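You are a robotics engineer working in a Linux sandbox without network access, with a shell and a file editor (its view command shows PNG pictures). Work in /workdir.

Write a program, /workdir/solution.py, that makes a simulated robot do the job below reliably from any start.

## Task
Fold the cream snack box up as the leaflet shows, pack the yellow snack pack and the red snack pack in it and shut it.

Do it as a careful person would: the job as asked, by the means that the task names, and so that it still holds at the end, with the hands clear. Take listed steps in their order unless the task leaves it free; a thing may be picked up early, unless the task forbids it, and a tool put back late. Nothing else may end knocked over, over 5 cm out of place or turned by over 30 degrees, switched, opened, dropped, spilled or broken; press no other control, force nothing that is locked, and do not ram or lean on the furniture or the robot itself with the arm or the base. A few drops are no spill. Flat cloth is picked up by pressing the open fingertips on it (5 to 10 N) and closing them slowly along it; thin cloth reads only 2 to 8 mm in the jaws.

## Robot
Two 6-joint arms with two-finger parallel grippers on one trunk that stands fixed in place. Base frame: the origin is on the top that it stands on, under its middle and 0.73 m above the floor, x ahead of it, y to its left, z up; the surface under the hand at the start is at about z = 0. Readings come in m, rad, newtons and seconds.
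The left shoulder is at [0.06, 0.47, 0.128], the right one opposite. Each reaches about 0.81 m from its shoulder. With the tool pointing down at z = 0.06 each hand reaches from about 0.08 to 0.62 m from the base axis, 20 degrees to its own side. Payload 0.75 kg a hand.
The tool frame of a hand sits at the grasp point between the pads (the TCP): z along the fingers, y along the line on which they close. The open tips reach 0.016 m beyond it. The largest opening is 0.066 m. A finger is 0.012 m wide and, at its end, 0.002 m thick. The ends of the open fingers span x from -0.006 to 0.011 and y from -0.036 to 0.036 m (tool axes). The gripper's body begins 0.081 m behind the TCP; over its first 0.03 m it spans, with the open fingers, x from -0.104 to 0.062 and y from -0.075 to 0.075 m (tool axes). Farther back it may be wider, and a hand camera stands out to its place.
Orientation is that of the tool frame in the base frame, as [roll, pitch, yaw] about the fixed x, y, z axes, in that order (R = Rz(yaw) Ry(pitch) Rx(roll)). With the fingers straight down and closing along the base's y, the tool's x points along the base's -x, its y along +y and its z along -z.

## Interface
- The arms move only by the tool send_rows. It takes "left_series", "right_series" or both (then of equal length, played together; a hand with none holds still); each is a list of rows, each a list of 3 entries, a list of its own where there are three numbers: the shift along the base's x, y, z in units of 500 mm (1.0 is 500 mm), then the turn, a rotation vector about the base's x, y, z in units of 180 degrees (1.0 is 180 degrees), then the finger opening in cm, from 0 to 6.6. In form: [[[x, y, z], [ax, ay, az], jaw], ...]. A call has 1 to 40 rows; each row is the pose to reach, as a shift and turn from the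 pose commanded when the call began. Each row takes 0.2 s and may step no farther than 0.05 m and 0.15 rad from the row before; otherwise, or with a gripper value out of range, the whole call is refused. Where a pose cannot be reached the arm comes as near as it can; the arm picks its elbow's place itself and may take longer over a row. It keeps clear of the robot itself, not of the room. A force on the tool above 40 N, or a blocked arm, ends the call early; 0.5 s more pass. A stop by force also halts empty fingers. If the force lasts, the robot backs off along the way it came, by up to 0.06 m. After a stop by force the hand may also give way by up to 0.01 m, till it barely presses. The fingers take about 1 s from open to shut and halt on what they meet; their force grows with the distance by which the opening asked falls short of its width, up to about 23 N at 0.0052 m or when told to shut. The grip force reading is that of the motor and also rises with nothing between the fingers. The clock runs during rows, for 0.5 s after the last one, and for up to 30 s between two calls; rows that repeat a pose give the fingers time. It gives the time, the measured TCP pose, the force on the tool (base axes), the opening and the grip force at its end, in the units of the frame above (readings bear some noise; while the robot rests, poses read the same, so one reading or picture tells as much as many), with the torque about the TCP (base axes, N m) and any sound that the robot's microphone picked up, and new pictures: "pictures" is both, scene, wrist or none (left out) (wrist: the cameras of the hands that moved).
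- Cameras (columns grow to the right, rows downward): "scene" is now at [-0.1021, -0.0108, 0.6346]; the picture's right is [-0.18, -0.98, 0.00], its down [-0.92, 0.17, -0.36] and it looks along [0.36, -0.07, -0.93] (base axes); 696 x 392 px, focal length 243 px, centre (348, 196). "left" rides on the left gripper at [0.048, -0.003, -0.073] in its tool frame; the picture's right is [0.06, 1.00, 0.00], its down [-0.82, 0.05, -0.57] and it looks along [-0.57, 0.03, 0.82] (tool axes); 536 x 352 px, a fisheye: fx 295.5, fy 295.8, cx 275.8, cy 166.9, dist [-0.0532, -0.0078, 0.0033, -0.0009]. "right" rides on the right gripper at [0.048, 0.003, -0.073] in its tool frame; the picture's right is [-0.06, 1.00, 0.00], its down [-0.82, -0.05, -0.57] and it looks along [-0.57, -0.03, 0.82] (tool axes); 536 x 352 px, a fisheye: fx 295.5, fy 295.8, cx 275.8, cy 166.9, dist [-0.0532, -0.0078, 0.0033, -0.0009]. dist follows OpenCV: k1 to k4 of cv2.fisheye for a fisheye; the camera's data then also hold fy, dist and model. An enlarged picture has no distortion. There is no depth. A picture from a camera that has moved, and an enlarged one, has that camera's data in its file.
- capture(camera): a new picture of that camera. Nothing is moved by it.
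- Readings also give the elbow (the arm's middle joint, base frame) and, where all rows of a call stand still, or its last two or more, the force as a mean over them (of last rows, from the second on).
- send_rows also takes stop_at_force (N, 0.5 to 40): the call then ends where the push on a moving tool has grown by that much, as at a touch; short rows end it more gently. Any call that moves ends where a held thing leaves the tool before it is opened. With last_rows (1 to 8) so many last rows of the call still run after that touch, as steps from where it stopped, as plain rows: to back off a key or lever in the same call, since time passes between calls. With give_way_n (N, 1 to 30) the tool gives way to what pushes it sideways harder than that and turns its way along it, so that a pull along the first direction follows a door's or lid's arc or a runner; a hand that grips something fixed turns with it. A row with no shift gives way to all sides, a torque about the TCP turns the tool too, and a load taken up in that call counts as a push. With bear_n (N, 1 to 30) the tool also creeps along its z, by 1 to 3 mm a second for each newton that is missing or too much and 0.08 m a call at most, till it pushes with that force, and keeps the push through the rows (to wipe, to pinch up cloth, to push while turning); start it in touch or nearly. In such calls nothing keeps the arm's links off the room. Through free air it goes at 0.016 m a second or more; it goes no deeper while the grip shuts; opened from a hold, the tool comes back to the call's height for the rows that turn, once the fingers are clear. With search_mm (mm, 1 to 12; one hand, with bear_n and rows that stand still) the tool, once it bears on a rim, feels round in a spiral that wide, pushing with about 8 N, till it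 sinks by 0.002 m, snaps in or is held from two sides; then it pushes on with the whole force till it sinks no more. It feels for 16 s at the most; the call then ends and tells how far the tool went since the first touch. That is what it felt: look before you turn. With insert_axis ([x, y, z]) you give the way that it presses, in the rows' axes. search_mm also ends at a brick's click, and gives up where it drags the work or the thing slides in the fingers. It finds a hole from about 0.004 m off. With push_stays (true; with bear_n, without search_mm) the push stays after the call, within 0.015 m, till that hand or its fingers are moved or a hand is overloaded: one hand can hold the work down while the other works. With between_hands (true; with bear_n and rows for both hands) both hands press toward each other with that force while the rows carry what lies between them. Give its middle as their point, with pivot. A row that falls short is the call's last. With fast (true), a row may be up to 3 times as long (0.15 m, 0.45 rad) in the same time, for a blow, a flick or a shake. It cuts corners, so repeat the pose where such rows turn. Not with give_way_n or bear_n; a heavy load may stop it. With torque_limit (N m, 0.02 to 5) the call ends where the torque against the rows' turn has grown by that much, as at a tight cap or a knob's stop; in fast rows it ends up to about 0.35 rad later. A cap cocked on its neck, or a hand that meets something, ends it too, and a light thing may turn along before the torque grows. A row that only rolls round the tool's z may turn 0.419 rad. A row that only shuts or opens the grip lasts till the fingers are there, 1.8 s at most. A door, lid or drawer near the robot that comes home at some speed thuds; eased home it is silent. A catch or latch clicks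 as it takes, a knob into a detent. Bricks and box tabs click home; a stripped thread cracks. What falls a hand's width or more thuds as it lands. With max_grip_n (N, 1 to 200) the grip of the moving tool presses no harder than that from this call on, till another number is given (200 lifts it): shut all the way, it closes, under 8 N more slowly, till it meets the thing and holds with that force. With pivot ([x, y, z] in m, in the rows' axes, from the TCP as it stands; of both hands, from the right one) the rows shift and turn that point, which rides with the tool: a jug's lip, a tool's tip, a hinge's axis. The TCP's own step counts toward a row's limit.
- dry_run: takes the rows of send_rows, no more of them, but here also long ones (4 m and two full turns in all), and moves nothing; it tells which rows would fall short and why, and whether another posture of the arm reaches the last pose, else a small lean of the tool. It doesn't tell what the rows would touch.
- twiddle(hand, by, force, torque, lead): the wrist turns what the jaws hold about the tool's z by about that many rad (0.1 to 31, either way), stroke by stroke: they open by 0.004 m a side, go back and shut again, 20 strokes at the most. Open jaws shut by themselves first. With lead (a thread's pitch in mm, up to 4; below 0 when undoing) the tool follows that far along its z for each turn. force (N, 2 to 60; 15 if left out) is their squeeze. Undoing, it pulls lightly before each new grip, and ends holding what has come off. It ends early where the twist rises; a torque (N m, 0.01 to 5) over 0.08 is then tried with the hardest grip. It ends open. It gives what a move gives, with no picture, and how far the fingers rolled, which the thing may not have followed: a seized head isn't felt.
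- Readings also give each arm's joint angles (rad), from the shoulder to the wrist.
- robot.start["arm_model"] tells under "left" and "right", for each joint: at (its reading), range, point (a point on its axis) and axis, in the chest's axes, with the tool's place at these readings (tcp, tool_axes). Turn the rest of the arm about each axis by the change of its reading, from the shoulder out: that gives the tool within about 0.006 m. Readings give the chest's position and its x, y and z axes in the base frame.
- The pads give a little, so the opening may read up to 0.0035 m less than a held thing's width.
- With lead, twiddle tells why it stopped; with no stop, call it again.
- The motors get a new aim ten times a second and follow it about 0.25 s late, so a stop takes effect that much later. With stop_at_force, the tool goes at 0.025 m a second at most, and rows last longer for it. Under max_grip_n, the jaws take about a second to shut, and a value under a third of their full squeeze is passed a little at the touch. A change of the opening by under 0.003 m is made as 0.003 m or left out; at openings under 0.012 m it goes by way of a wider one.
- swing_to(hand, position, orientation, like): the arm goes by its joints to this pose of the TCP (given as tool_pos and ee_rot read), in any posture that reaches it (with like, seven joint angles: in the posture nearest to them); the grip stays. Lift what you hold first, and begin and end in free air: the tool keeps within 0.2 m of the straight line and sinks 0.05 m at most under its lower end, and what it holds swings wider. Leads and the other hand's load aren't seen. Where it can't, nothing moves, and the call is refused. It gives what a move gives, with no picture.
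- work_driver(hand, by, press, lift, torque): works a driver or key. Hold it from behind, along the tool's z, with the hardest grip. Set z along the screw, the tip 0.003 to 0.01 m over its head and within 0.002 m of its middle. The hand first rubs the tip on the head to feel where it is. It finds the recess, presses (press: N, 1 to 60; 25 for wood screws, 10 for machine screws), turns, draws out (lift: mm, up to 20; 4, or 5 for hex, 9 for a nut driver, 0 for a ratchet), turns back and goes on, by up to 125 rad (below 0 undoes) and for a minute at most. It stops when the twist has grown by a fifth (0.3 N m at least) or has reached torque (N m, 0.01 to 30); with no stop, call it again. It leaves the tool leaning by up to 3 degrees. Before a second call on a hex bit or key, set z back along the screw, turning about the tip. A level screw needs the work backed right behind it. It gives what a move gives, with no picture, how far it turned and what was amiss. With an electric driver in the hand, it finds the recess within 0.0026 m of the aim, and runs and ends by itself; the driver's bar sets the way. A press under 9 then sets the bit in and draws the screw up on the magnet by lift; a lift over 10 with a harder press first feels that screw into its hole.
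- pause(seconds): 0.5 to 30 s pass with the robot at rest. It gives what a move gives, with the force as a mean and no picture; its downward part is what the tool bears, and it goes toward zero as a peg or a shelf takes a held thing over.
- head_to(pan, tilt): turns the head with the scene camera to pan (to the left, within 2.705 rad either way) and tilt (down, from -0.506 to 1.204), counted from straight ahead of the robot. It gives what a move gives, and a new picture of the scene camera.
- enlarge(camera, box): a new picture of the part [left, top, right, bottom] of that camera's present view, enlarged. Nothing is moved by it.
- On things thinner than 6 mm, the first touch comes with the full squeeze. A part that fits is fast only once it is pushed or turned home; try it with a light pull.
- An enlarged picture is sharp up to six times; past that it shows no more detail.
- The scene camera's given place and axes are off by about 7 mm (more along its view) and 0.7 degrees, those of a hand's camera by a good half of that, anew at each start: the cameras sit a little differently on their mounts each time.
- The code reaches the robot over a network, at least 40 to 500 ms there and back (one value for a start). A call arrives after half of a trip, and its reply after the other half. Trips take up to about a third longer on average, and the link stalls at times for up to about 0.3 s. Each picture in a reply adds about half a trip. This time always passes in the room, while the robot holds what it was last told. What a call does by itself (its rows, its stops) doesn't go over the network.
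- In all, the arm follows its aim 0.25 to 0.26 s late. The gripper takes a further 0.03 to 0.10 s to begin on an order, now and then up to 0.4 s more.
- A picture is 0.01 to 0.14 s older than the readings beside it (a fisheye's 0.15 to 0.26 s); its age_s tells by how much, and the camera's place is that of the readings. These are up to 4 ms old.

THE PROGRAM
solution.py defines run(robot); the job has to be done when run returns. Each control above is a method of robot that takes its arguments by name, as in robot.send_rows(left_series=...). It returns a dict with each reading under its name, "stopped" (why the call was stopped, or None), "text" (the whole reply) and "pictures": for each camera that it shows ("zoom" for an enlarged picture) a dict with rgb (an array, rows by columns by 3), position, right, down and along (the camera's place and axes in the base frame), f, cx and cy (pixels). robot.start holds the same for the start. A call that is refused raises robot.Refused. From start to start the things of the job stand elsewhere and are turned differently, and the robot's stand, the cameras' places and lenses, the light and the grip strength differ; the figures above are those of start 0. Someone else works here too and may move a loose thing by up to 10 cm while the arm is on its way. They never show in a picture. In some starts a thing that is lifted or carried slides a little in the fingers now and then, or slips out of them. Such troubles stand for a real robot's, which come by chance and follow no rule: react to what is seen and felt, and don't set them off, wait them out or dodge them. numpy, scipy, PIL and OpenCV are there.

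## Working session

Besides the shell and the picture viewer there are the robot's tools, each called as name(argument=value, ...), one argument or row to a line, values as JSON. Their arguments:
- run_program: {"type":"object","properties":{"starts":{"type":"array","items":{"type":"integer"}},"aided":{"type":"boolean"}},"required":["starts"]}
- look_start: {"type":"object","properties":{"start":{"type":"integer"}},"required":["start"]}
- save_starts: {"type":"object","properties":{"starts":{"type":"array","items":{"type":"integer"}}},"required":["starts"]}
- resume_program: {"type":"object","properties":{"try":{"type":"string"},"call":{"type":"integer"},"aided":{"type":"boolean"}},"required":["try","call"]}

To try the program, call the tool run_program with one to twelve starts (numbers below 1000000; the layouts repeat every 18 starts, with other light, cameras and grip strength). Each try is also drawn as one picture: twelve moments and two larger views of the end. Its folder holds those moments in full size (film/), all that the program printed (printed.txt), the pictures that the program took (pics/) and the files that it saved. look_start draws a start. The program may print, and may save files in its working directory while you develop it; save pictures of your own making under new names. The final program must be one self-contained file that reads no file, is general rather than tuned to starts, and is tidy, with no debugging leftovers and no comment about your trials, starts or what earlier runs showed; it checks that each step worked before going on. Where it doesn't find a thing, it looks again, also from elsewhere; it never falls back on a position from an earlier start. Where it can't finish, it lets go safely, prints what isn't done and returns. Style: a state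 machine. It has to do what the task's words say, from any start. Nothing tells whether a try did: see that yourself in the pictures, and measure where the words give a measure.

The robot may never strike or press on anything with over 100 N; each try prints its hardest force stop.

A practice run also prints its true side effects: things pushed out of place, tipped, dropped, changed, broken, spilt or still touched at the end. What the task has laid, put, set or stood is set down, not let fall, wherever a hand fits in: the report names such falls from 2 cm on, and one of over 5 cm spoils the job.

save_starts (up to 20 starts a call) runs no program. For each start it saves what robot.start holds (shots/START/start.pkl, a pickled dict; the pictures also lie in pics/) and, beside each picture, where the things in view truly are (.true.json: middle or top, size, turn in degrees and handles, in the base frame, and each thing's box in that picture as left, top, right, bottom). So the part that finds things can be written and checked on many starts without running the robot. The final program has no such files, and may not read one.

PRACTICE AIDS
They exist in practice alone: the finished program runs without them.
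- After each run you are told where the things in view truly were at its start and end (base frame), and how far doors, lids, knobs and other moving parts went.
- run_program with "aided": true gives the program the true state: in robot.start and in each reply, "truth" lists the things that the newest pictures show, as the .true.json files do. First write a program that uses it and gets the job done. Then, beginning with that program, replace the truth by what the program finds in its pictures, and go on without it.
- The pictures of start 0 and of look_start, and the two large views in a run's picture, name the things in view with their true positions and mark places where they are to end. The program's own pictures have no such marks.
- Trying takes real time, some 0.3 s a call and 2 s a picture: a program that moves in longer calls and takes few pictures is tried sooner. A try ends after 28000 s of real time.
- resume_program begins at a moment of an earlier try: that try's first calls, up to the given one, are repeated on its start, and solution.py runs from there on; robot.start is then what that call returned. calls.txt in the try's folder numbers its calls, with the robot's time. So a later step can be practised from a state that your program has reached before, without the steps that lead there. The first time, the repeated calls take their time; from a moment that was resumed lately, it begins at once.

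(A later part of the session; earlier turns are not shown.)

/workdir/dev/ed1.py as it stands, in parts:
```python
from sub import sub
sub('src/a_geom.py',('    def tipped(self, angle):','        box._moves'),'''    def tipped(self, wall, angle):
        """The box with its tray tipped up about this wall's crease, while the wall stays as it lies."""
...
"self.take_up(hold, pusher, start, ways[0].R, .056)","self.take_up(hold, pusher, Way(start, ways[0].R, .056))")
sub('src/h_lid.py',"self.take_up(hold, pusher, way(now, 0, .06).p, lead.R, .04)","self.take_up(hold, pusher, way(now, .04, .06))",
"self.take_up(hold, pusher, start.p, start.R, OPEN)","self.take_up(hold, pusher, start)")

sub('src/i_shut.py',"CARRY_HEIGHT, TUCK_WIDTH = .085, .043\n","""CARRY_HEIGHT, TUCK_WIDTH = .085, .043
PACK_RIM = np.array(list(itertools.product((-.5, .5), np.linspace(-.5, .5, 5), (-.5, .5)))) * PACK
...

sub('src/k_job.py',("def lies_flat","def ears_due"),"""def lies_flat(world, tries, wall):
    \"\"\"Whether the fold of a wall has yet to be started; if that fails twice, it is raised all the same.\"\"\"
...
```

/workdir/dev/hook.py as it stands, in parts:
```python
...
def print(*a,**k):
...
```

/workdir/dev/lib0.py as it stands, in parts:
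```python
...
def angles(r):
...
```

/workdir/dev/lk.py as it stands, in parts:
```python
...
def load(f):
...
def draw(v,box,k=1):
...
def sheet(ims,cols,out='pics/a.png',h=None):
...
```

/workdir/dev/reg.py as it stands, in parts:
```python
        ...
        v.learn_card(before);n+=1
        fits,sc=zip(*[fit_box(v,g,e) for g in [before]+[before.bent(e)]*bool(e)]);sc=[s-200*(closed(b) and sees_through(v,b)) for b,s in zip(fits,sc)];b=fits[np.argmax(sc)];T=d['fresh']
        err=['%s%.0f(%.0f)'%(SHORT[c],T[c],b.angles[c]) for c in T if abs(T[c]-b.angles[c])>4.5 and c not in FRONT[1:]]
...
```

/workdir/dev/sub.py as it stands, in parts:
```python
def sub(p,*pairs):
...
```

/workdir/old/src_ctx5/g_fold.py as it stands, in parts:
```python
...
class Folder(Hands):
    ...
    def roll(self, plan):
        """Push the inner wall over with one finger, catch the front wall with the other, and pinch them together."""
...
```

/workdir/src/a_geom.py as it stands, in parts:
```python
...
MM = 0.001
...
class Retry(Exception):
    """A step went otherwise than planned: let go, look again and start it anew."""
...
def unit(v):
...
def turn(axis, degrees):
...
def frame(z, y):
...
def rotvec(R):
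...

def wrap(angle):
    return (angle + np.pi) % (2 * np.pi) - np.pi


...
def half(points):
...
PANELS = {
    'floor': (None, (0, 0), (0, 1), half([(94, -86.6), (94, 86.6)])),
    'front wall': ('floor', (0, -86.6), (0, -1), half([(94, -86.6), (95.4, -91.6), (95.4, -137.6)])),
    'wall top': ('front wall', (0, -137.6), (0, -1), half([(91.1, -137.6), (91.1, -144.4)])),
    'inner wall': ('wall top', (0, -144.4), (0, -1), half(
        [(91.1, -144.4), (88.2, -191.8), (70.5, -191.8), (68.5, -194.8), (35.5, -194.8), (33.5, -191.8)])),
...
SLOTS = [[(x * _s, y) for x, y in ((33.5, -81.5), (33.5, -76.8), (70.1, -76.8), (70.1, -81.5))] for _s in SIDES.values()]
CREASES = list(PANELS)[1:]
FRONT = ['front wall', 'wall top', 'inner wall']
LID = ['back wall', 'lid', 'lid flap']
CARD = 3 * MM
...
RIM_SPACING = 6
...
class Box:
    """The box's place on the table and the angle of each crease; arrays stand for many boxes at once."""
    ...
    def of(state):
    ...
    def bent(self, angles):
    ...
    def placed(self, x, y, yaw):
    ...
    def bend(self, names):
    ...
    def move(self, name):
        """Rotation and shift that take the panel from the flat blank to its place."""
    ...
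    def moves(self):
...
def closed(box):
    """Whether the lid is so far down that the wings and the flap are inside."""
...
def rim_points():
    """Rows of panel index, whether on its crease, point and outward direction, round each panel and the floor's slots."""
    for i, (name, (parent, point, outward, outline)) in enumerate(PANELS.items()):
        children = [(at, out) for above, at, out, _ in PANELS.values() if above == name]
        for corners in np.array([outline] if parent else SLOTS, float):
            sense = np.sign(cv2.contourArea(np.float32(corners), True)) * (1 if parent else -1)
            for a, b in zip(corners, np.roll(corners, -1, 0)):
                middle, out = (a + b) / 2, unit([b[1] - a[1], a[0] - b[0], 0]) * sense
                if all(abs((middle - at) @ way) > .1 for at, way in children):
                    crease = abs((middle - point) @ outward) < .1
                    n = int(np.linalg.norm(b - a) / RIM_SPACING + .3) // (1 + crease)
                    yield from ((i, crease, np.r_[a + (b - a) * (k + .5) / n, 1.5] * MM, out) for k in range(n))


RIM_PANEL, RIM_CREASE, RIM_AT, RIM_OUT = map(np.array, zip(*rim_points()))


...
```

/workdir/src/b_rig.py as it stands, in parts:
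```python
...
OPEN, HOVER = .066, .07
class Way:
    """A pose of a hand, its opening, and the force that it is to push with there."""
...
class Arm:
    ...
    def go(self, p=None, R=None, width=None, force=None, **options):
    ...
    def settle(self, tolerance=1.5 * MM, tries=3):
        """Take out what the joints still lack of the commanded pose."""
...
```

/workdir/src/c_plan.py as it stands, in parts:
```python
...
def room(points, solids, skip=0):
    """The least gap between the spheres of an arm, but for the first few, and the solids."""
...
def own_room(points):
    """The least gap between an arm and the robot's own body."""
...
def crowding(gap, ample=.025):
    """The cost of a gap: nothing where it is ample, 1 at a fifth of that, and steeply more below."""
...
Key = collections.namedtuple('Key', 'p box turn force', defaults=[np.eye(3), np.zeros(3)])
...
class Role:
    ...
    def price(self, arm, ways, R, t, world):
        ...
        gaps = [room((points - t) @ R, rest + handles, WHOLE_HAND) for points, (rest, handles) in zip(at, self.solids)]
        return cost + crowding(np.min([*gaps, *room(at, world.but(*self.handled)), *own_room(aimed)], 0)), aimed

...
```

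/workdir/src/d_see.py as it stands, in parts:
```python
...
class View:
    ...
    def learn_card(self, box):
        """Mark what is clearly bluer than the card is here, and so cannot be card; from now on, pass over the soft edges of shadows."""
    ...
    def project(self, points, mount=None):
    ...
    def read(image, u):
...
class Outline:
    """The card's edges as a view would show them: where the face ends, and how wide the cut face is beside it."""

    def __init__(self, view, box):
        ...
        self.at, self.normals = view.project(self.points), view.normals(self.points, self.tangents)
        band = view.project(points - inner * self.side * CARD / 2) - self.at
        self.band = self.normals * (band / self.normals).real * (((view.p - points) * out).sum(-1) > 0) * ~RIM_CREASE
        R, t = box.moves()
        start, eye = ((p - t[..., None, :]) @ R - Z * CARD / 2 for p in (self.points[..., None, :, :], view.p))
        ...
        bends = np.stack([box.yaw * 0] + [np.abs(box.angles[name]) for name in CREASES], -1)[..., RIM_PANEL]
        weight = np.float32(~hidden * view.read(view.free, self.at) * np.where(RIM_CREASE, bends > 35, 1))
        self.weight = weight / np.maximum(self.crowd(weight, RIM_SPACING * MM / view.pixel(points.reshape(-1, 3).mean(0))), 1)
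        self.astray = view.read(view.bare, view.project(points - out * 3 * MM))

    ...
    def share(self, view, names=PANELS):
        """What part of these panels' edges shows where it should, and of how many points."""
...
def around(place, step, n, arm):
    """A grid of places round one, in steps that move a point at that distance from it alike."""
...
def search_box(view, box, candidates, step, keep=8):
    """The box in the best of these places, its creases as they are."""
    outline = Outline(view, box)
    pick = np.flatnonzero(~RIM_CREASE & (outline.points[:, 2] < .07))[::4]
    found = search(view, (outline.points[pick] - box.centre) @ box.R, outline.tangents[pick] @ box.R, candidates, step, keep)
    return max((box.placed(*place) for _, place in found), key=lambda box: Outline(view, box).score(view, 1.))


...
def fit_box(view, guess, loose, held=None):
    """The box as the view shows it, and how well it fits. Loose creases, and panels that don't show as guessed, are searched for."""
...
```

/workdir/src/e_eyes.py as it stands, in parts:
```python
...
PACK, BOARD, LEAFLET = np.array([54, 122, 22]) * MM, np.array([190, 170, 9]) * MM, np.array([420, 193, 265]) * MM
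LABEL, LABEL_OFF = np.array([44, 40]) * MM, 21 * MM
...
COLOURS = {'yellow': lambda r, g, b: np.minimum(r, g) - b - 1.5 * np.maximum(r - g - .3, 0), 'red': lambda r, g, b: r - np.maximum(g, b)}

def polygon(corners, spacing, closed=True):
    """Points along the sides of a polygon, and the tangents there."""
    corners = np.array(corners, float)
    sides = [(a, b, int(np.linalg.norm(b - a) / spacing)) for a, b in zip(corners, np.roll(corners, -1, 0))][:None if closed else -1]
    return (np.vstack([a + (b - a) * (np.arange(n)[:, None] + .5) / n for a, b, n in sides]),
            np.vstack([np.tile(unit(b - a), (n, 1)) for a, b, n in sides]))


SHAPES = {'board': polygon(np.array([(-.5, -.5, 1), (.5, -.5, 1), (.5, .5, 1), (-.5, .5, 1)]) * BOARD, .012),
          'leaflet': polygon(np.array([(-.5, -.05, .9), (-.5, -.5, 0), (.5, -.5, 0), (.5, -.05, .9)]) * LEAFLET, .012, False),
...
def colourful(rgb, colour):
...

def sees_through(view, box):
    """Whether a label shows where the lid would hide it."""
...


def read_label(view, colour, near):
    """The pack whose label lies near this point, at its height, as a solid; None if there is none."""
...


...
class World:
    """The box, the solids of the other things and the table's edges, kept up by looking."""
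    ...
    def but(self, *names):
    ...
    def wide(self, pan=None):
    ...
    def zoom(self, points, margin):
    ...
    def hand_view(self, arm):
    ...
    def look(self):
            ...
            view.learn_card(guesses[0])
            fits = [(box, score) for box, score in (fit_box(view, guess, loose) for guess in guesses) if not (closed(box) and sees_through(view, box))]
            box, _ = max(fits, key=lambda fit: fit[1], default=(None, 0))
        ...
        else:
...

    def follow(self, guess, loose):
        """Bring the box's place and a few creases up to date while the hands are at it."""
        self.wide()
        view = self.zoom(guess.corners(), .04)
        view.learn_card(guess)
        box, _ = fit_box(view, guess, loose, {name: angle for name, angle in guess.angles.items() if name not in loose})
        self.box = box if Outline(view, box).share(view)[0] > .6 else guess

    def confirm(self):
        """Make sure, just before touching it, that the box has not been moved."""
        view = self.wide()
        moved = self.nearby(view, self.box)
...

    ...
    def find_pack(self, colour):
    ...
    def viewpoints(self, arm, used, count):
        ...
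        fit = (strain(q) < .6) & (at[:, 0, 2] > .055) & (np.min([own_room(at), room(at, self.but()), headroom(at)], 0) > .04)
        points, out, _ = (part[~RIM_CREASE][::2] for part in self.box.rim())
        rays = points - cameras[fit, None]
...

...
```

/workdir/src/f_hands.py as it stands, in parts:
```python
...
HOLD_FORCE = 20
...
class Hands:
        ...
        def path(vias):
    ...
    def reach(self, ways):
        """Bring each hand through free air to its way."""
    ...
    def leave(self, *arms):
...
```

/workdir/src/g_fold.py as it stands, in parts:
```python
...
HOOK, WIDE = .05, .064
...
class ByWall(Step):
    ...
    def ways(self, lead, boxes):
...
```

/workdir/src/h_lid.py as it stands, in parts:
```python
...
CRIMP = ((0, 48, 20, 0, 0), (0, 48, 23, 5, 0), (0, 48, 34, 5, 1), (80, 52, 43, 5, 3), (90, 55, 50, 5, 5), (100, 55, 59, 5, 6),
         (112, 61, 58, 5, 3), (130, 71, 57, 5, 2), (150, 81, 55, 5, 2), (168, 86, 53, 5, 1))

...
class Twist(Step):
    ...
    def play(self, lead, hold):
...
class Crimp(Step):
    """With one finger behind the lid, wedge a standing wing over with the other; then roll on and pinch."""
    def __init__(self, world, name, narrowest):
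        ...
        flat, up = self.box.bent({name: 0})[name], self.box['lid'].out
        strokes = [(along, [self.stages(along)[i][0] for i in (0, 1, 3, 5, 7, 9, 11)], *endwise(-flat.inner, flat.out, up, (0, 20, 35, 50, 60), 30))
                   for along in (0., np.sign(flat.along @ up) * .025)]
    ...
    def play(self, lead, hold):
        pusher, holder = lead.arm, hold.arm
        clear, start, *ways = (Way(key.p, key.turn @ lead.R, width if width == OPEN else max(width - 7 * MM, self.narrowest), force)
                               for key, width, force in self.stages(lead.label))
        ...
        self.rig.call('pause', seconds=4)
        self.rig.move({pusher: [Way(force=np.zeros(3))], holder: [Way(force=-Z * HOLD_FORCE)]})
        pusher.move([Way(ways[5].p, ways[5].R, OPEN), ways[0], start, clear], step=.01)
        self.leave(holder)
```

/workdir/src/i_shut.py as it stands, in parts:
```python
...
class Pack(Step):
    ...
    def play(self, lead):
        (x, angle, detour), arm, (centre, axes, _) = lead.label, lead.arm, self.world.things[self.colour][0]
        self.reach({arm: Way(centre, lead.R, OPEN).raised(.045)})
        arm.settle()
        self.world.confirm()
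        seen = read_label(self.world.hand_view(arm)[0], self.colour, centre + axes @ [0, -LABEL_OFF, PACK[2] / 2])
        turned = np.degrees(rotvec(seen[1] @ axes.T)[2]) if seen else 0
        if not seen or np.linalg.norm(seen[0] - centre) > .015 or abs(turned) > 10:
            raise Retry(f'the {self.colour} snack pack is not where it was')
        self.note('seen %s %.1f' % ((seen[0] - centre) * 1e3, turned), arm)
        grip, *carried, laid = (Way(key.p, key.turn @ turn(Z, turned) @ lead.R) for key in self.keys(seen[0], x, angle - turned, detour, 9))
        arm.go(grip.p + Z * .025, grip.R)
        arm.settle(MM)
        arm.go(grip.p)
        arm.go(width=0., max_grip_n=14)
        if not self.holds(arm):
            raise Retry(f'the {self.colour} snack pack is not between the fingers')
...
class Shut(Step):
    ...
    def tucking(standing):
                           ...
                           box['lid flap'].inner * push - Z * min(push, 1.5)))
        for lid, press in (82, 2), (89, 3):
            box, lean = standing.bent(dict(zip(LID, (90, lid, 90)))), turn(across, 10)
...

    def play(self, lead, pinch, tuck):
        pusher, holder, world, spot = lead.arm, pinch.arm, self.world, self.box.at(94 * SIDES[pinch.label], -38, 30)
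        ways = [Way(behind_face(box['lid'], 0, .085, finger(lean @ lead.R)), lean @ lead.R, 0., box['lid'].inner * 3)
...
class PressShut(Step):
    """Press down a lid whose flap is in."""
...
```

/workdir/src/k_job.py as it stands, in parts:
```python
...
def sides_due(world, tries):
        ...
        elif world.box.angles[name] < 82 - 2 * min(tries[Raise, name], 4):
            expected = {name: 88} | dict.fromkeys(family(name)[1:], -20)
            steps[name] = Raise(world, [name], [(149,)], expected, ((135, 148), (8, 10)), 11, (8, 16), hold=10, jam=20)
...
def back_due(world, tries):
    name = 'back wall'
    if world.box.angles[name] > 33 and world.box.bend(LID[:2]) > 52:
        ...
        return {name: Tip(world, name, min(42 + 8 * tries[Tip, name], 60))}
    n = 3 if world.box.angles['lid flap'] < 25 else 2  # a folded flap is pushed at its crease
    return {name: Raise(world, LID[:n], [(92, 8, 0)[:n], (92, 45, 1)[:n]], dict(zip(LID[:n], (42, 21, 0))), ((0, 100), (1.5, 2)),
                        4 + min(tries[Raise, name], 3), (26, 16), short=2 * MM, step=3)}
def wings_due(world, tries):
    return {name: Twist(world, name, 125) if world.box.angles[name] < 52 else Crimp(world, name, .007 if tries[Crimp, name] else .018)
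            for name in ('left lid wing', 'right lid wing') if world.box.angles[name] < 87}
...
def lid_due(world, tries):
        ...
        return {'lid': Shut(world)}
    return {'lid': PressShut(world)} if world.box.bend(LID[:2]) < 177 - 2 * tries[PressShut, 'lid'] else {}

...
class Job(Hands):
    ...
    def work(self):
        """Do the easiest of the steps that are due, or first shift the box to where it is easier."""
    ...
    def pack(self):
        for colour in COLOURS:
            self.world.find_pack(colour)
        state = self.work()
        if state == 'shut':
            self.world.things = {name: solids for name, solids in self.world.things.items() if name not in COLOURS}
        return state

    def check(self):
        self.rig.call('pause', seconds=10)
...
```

```bash
cd /workdir; cat > /tmp/e4.py <<'EOF'
from sub import sub
sub('src/a_geom.py',
"def wrap(angle):",'''def polygon(corners, spacing, closed=True):
    """Points along the sides of a polygon, and the tangents there."""
    corners = np.array(corners, float)
    sides = [(a, b, int(np.linalg.norm(b - a) / spacing)) for a, b in zip(corners, np.roll(corners, -1, 0))][:None if closed else -1]
    return (np.vstack([a + (b - a) * (np.arange(n)[:, None] + .5) / n for a, b, n in sides]),
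            np.vstack([np.tile(unit(b - a), (n, 1)) for a, b, n in sides]))


def wrap(angle):''',
"CREASES = list(PANELS)[1:]\n","FRAME, FRAME_LINE = half([(80.8, 145), (80.8, 292)]), 1.7 * MM  # printed on the lid's outer face\nCREASES = list(PANELS)[1:]\n",
'"""Rows of panel index, whether on its crease, point and outward direction, round each panel and the floor\'s slots."""',
'"""Rows of panel index, kind of edge, point and outward direction, round each panel, the floor\'s slots and the printed frame."""',
"yield from ((i, crease, np.r_[a + (b - a) * (k + .5) / n, 1.5] * MM, out) for k in range(n))\n",
"""yield from ((i, 'crease' if crease else 'cut', np.r_[a + (b - a) * (k + .5) / n, 1.5] * MM, out) for k in range(n))
    for at, tangent in zip(*polygon([(x, y, 1.5) for x, y in FRAME], 1.5 * RIM_SPACING)):
        yield list(PANELS).index('lid'), 'print', at * MM, np.cross(tangent, Z)
""",
"RIM_PANEL, RIM_CREASE, RIM_AT, RIM_OUT = map(np.array, zip(*rim_points()))\n",
"RIM_PANEL, RIM_KIND, RIM_AT, RIM_OUT = map(np.array, zip(*rim_points()))\nRIM_CUT, RIM_CREASE, RIM_PRINT = (RIM_KIND == kind for kind in ('cut', 'crease', 'print'))\n")
sub('src/d_see.py',
"where the face ends, and how wide the cut face is beside it.","where the face ends, and how wide the cut face or line is beside it.",
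("        band = view.project(points - inner","        R, t = box.moves()"),
'''        band = view.project(np.where(RIM_PRINT[:, None], self.points - out * FRAME_LINE, points - inner * self.side * CARD / 2)) - self.at
        self.band = self.normals * (band / self.normals).real * (RIM_PRINT | RIM_CUT & (((view.p - points) * out).sum(-1) > 0))
''',
"        weight = np.float32(~hidden * view.read(view.free, self.at) * np.where(RIM_CREASE, bends > 35, 1))\n",
"        self.shown = ~hidden & (RIM_CUT | RIM_CREASE & (bends > 35) | RIM_PRINT & (self.side[..., 0] < 0))\n        weight = np.float32(self.shown * view.read(view.free, self.at))\n",
"    pick = np.flatnonzero(~RIM_CREASE & (outline.points[:, 2] < .07))[::4]\n",
"    pick = np.flatnonzero(outline.shown & (RIM_PRINT | (outline.points[:, 2] < .07)))\n    pick = pick[::len(pick) // 110 + 1]\n")
sub('src/e_eyes.py',
("def polygon(","SHAPES = "),"",
("def sees_through(","def read_label("),
'''def shows_print(view, box):
    """Whether the three orange nuts that are printed on the lid show where they should."""
    lid = box['lid']
    points = [[lid.at(x + dx, .1035 + dy, -CARD / 2) for dx in (-.006, .006) for dy in (-.003, .003)] for x in (-.036, 0, .036, -.066, .066)]
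    levels = colourful(view.read(view.rgb, view.project(np.array(points))), 'yellow').mean(1)
    return np.median(levels[:3]) > levels[3:].min() + .2


''',
"if not (closed(box) and sees_through(view, box))]","if not closed(box) or shows_print(view, box)]",
"part[~RIM_CREASE][::2]","part[RIM_CUT][::2]",
("    def follow(self","    def confirm("),
'''    def follow(self, guess, loose):
        """Bring the box's place and the loose creases up to date while the hands are lowering the lid."""
        self.wide()
        view = self.zoom(guess.corners(), .05)
        view.learn_card(guess)
        held, near = {name: angle for name, angle in guess.angles.items() if name not in loose}, around(guess.state()[:3], .008, 5, .25)
        starts = [search_box(view, guess.bent({'lid': guess.angles['lid'] + off}), near, .008, 4) for off in (-10, -3, 4)]
        box, _ = max((fit_box(view, start, loose, held) for start in starts), key=lambda fit: fit[1])
        self.box = box if Outline(view, box).share(view)[0] > .6 else guess

''')
sub('src/c_plan.py',
"        return cost + crowding(np.min([*gaps, *room(at, world.but(*self.handled)), *own_room(aimed)], 0)), aimed",
"""        give = np.linalg.norm(aimed - at, axis=-1)[..., 0].max(0)  # an arm that trails its aim too far is taken to be blocked
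        return cost + crowding(np.min([*gaps, *room(at, world.but(*self.handled)), *own_room(aimed)], 0)) + crowding(.085 - give, .03), aimed""")
sub('src/h_lid.py',
"(168, 86, 53, 5, 1))","(168, 86, 53, 5, 1), (95, 86, 51, 4, 0))",
"        clear, start, *ways = (Way(key.p","        clear, start, *ways, loose = (Way(key.p",
("        self.rig.move({pusher: [Way(force=np.zeros(3))], holder","        self.leave(holder)"),
"        self.rig.move({pusher: [loose], holder: [Way(force=-Z * HOLD_FORCE)]}, step=.005)\n        self.note('crimp loose', pusher)\n        pusher.move([ways[0], start, clear], step=.01)\n        self.note('crimp clear', pusher)\n",
"for i in (0, 1, 3, 5, 7, 9, 11)]","for i in (0, 1, 3, 5, 7, 9, 11, 12)]")
sub('src/i_shut.py',
("        for lid, press in (82, 2), (89, 3):","\n    def play(self, lead, pinch"),
'''        box, lean = standing.bent(dict(zip(LID, (90, 82, 90)))), turn(across, 10)
        return stages + [(Key(box['lid'].at(0, out + .002, -CARD / 2) - lean @ box.R @ Y * .032, box, lean), WIDE, -Z * 2)]
''',
("        (x, angle, detour), arm, (centre, axes, _) = ","        self.note('seen"),
'''        (x, angle, detour), arm, (centre, axes, _) = lead.label, lead.arm, self.world.things[self.colour][0]
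        label, ahead = centre + axes @ [0, -LABEL_OFF, PACK[2] / 2], lead.R[:, 0]
        over = centre + Z * .045
        self.reach({arm: Way(over + ahead * max((label - over) @ ahead - .008, 0), lead.R, OPEN)})
        arm.settle()
        self.world.confirm()
        seen = read_label(self.world.hand_view(arm)[0], self.colour, label)
        if not seen:
            arm.go(arm.p + Z * .035)
            seen = read_label(self.world.hand_view(arm)[0], self.colour, label)
        turned = np.degrees(rotvec(seen[1] @ axes.T)[2]) if seen else 0
        if not seen or np.linalg.norm(seen[0] - centre) > .015 or abs(turned) > 10:
            self.world.things[self.colour] = [seen] if seen else self.world.things[self.colour]
            raise Retry(f'the {self.colour} snack pack is not where it was')
''')
sub('src/k_job.py',
"dict(zip(LID[:n], (42, 21, 0))), ((0, 100)","dict(zip(LID, (42, 21, flap * (n < 3)))), ((0, 100)",
"    n = 3 if world.box.angles['lid flap'] < 25 else 2 ","    flap = world.box.angles['lid flap']\n    n = 3 if flap < 25 else 2 ",
"Crimp(world, name, .007 if tries[Crimp, name] else .018)","Crimp(world, name, max(.018 - .006 * tries[Crimp, name], .007))",
"    return {'lid': PressShut(world)} if world.box.bend(LID[:2]) < 177 - 2 * tries[PressShut, 'lid'] else {}",
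"    pressed = tries[PressShut, 'lid']\n    return {'lid': PressShut(world)} if not pressed or world.box.bend(LID[:2]) < 179 - 1.5 * pressed else {}",
"""        for colour in COLOURS:
            self.world.find_pack(colour)
        state = self.work()
""","""        for colour in COLOURS:
            try:
                self.world.find_pack(colour)
            except Retry:  # the lid may hang over it; then the box is shifted, and the hand's camera looks before it grips
                if colour not in self.world.things:
                    raise
        state = self.work()
""")
sub('dev/reg.py',"closed(b) and sees_through(v,b)","closed(b) and not shows_print(v,b)")
EOF
PYTHONPATH=dev python /tmp/e4.py; cat > /tmp/fo.py <<'EOF'
import sys;sys.path.insert(0,'dev')
from lk import *
ims=[]
for f in sys.argv[1:]:
    d,v=load('runs/'+f.replace(':','/look')+'.pkl');w=World(None);w.wide=lambda:None;w.zoom=lambda *a:v;t=time.time();b=Box.of(d['before']);e=d['expected']
    g=b.bent(e|{'back wall':90})
    if e['lid']==48: g=g.placed(*b.at(0,-10)[:2],b.yaw)
    w.follow(g,LID[1:]);o=w.box;T=d['fresh']
    print(f,'L%.0f(%.0f) P%.0f(%.0f)'%(T.get('lid',0),o.angles['lid'],T.get('lid flap',0),o.angles['lid flap']),'share %.2f'%Outline(v,o).share(v)[0],(o.centre-g.centre)@g.R*1e3,'%.0f %.0fs'%(np.degrees(o.yaw-g.yaw),time.time()-t));ims.append(draw(v,o))
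sheet(ims,4,h=230)
EOF
export OMP_NUM_THREADS=1; python /tmp/fo.py 082_start16:0915 082_start16:0922 082_start4:0965 082_start4:0971 082_start4:1000 082_start4:1008 082_start31:1011 082_start31:1018 082_start23:0853 082_start23:0860 080_start5:1076 080_start5:1082
```

```text
082_start16:0915 L46(46) P67(67) share 0.77 [ 7.9 -8.   0. ] -1 3s
082_start16:0922 L61(62) P75(75) share 0.89 [ 7.6 -3.   0. ] -1 3s
082_start4:0965 L37(38) P67(69) share 0.78 [ -8.3 -21.2   0. ] -1 2s
082_start4:0971 L63(59) P80(82) share 0.79 [-5.  34.8  0. ] -2 2s
082_start4:1000 L55(45) P67(80) share 0.71 [ -9.5 -15.4   0. ] 0 3s
082_start4:1008 L67(61) P84(85) share 0.76 [-11.   -5.1   0. ] 0 3s
082_start31:1011 L43(43) P68(68) share 0.76 [ -3.3 -15.4   0. ] 5 2s
082_start31:1018 L66(67) P68(67) share 0.85 [-3.  30.4  0. ] 1 2s
082_start23:0853 L46(47) P66(66) share 0.78 [ -9.4 -10.4   0. ] 0 2s
082_start23:0860 L60(62) P66(67) share 0.80 [-0.7 -0.5  0. ] -0 2s
080_start5:1076 L46(46) P63(63) share 0.88 [-10.3 -11.2   0. ] 2 2s
080_start5:1082 L60(62) P68(67) share 0.49 [0. 0. 0.] 0 2s
```

View /workdir/pics/a.png

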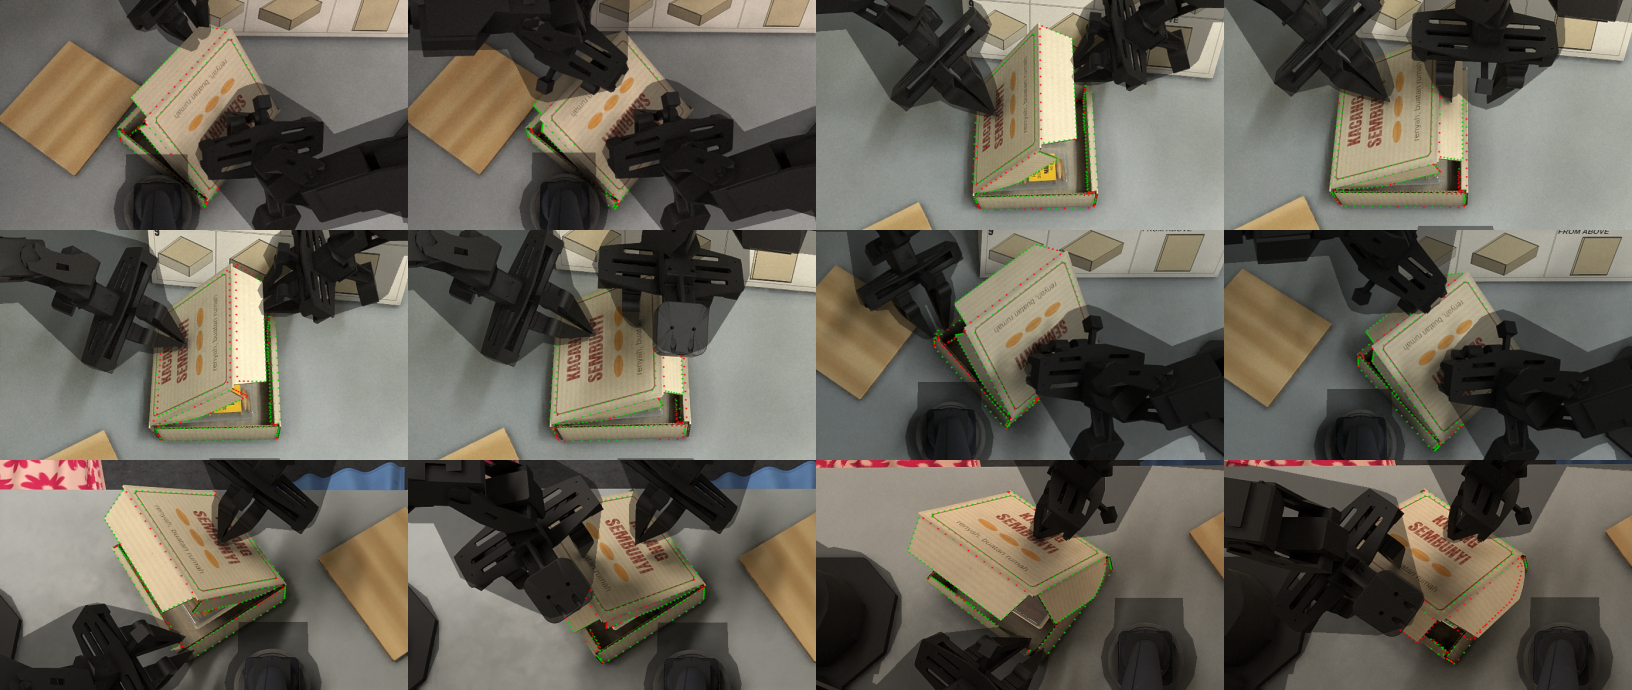

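```bash
cd /workdir; ls; wc -l src/*.py
```

```text
dev
geo.py
last.sh
lg.sh
lq.sh
mk.sh
old
ortho.py
pics
runs
sheet.py
shots
solution.py
src
start0
   288 src/a_geom.py
   180 src/b_rig.py
   214 src/c_plan.py
   267 src/d_see.py
   330 src/e_eyes.py
   205 src/f_hands.py
   232 src/g_fold.py
    96 src/h_lid.py
   191 src/i_shut.py
   107 src/j_shift.py
   247 src/k_job.py
  2357 total
```

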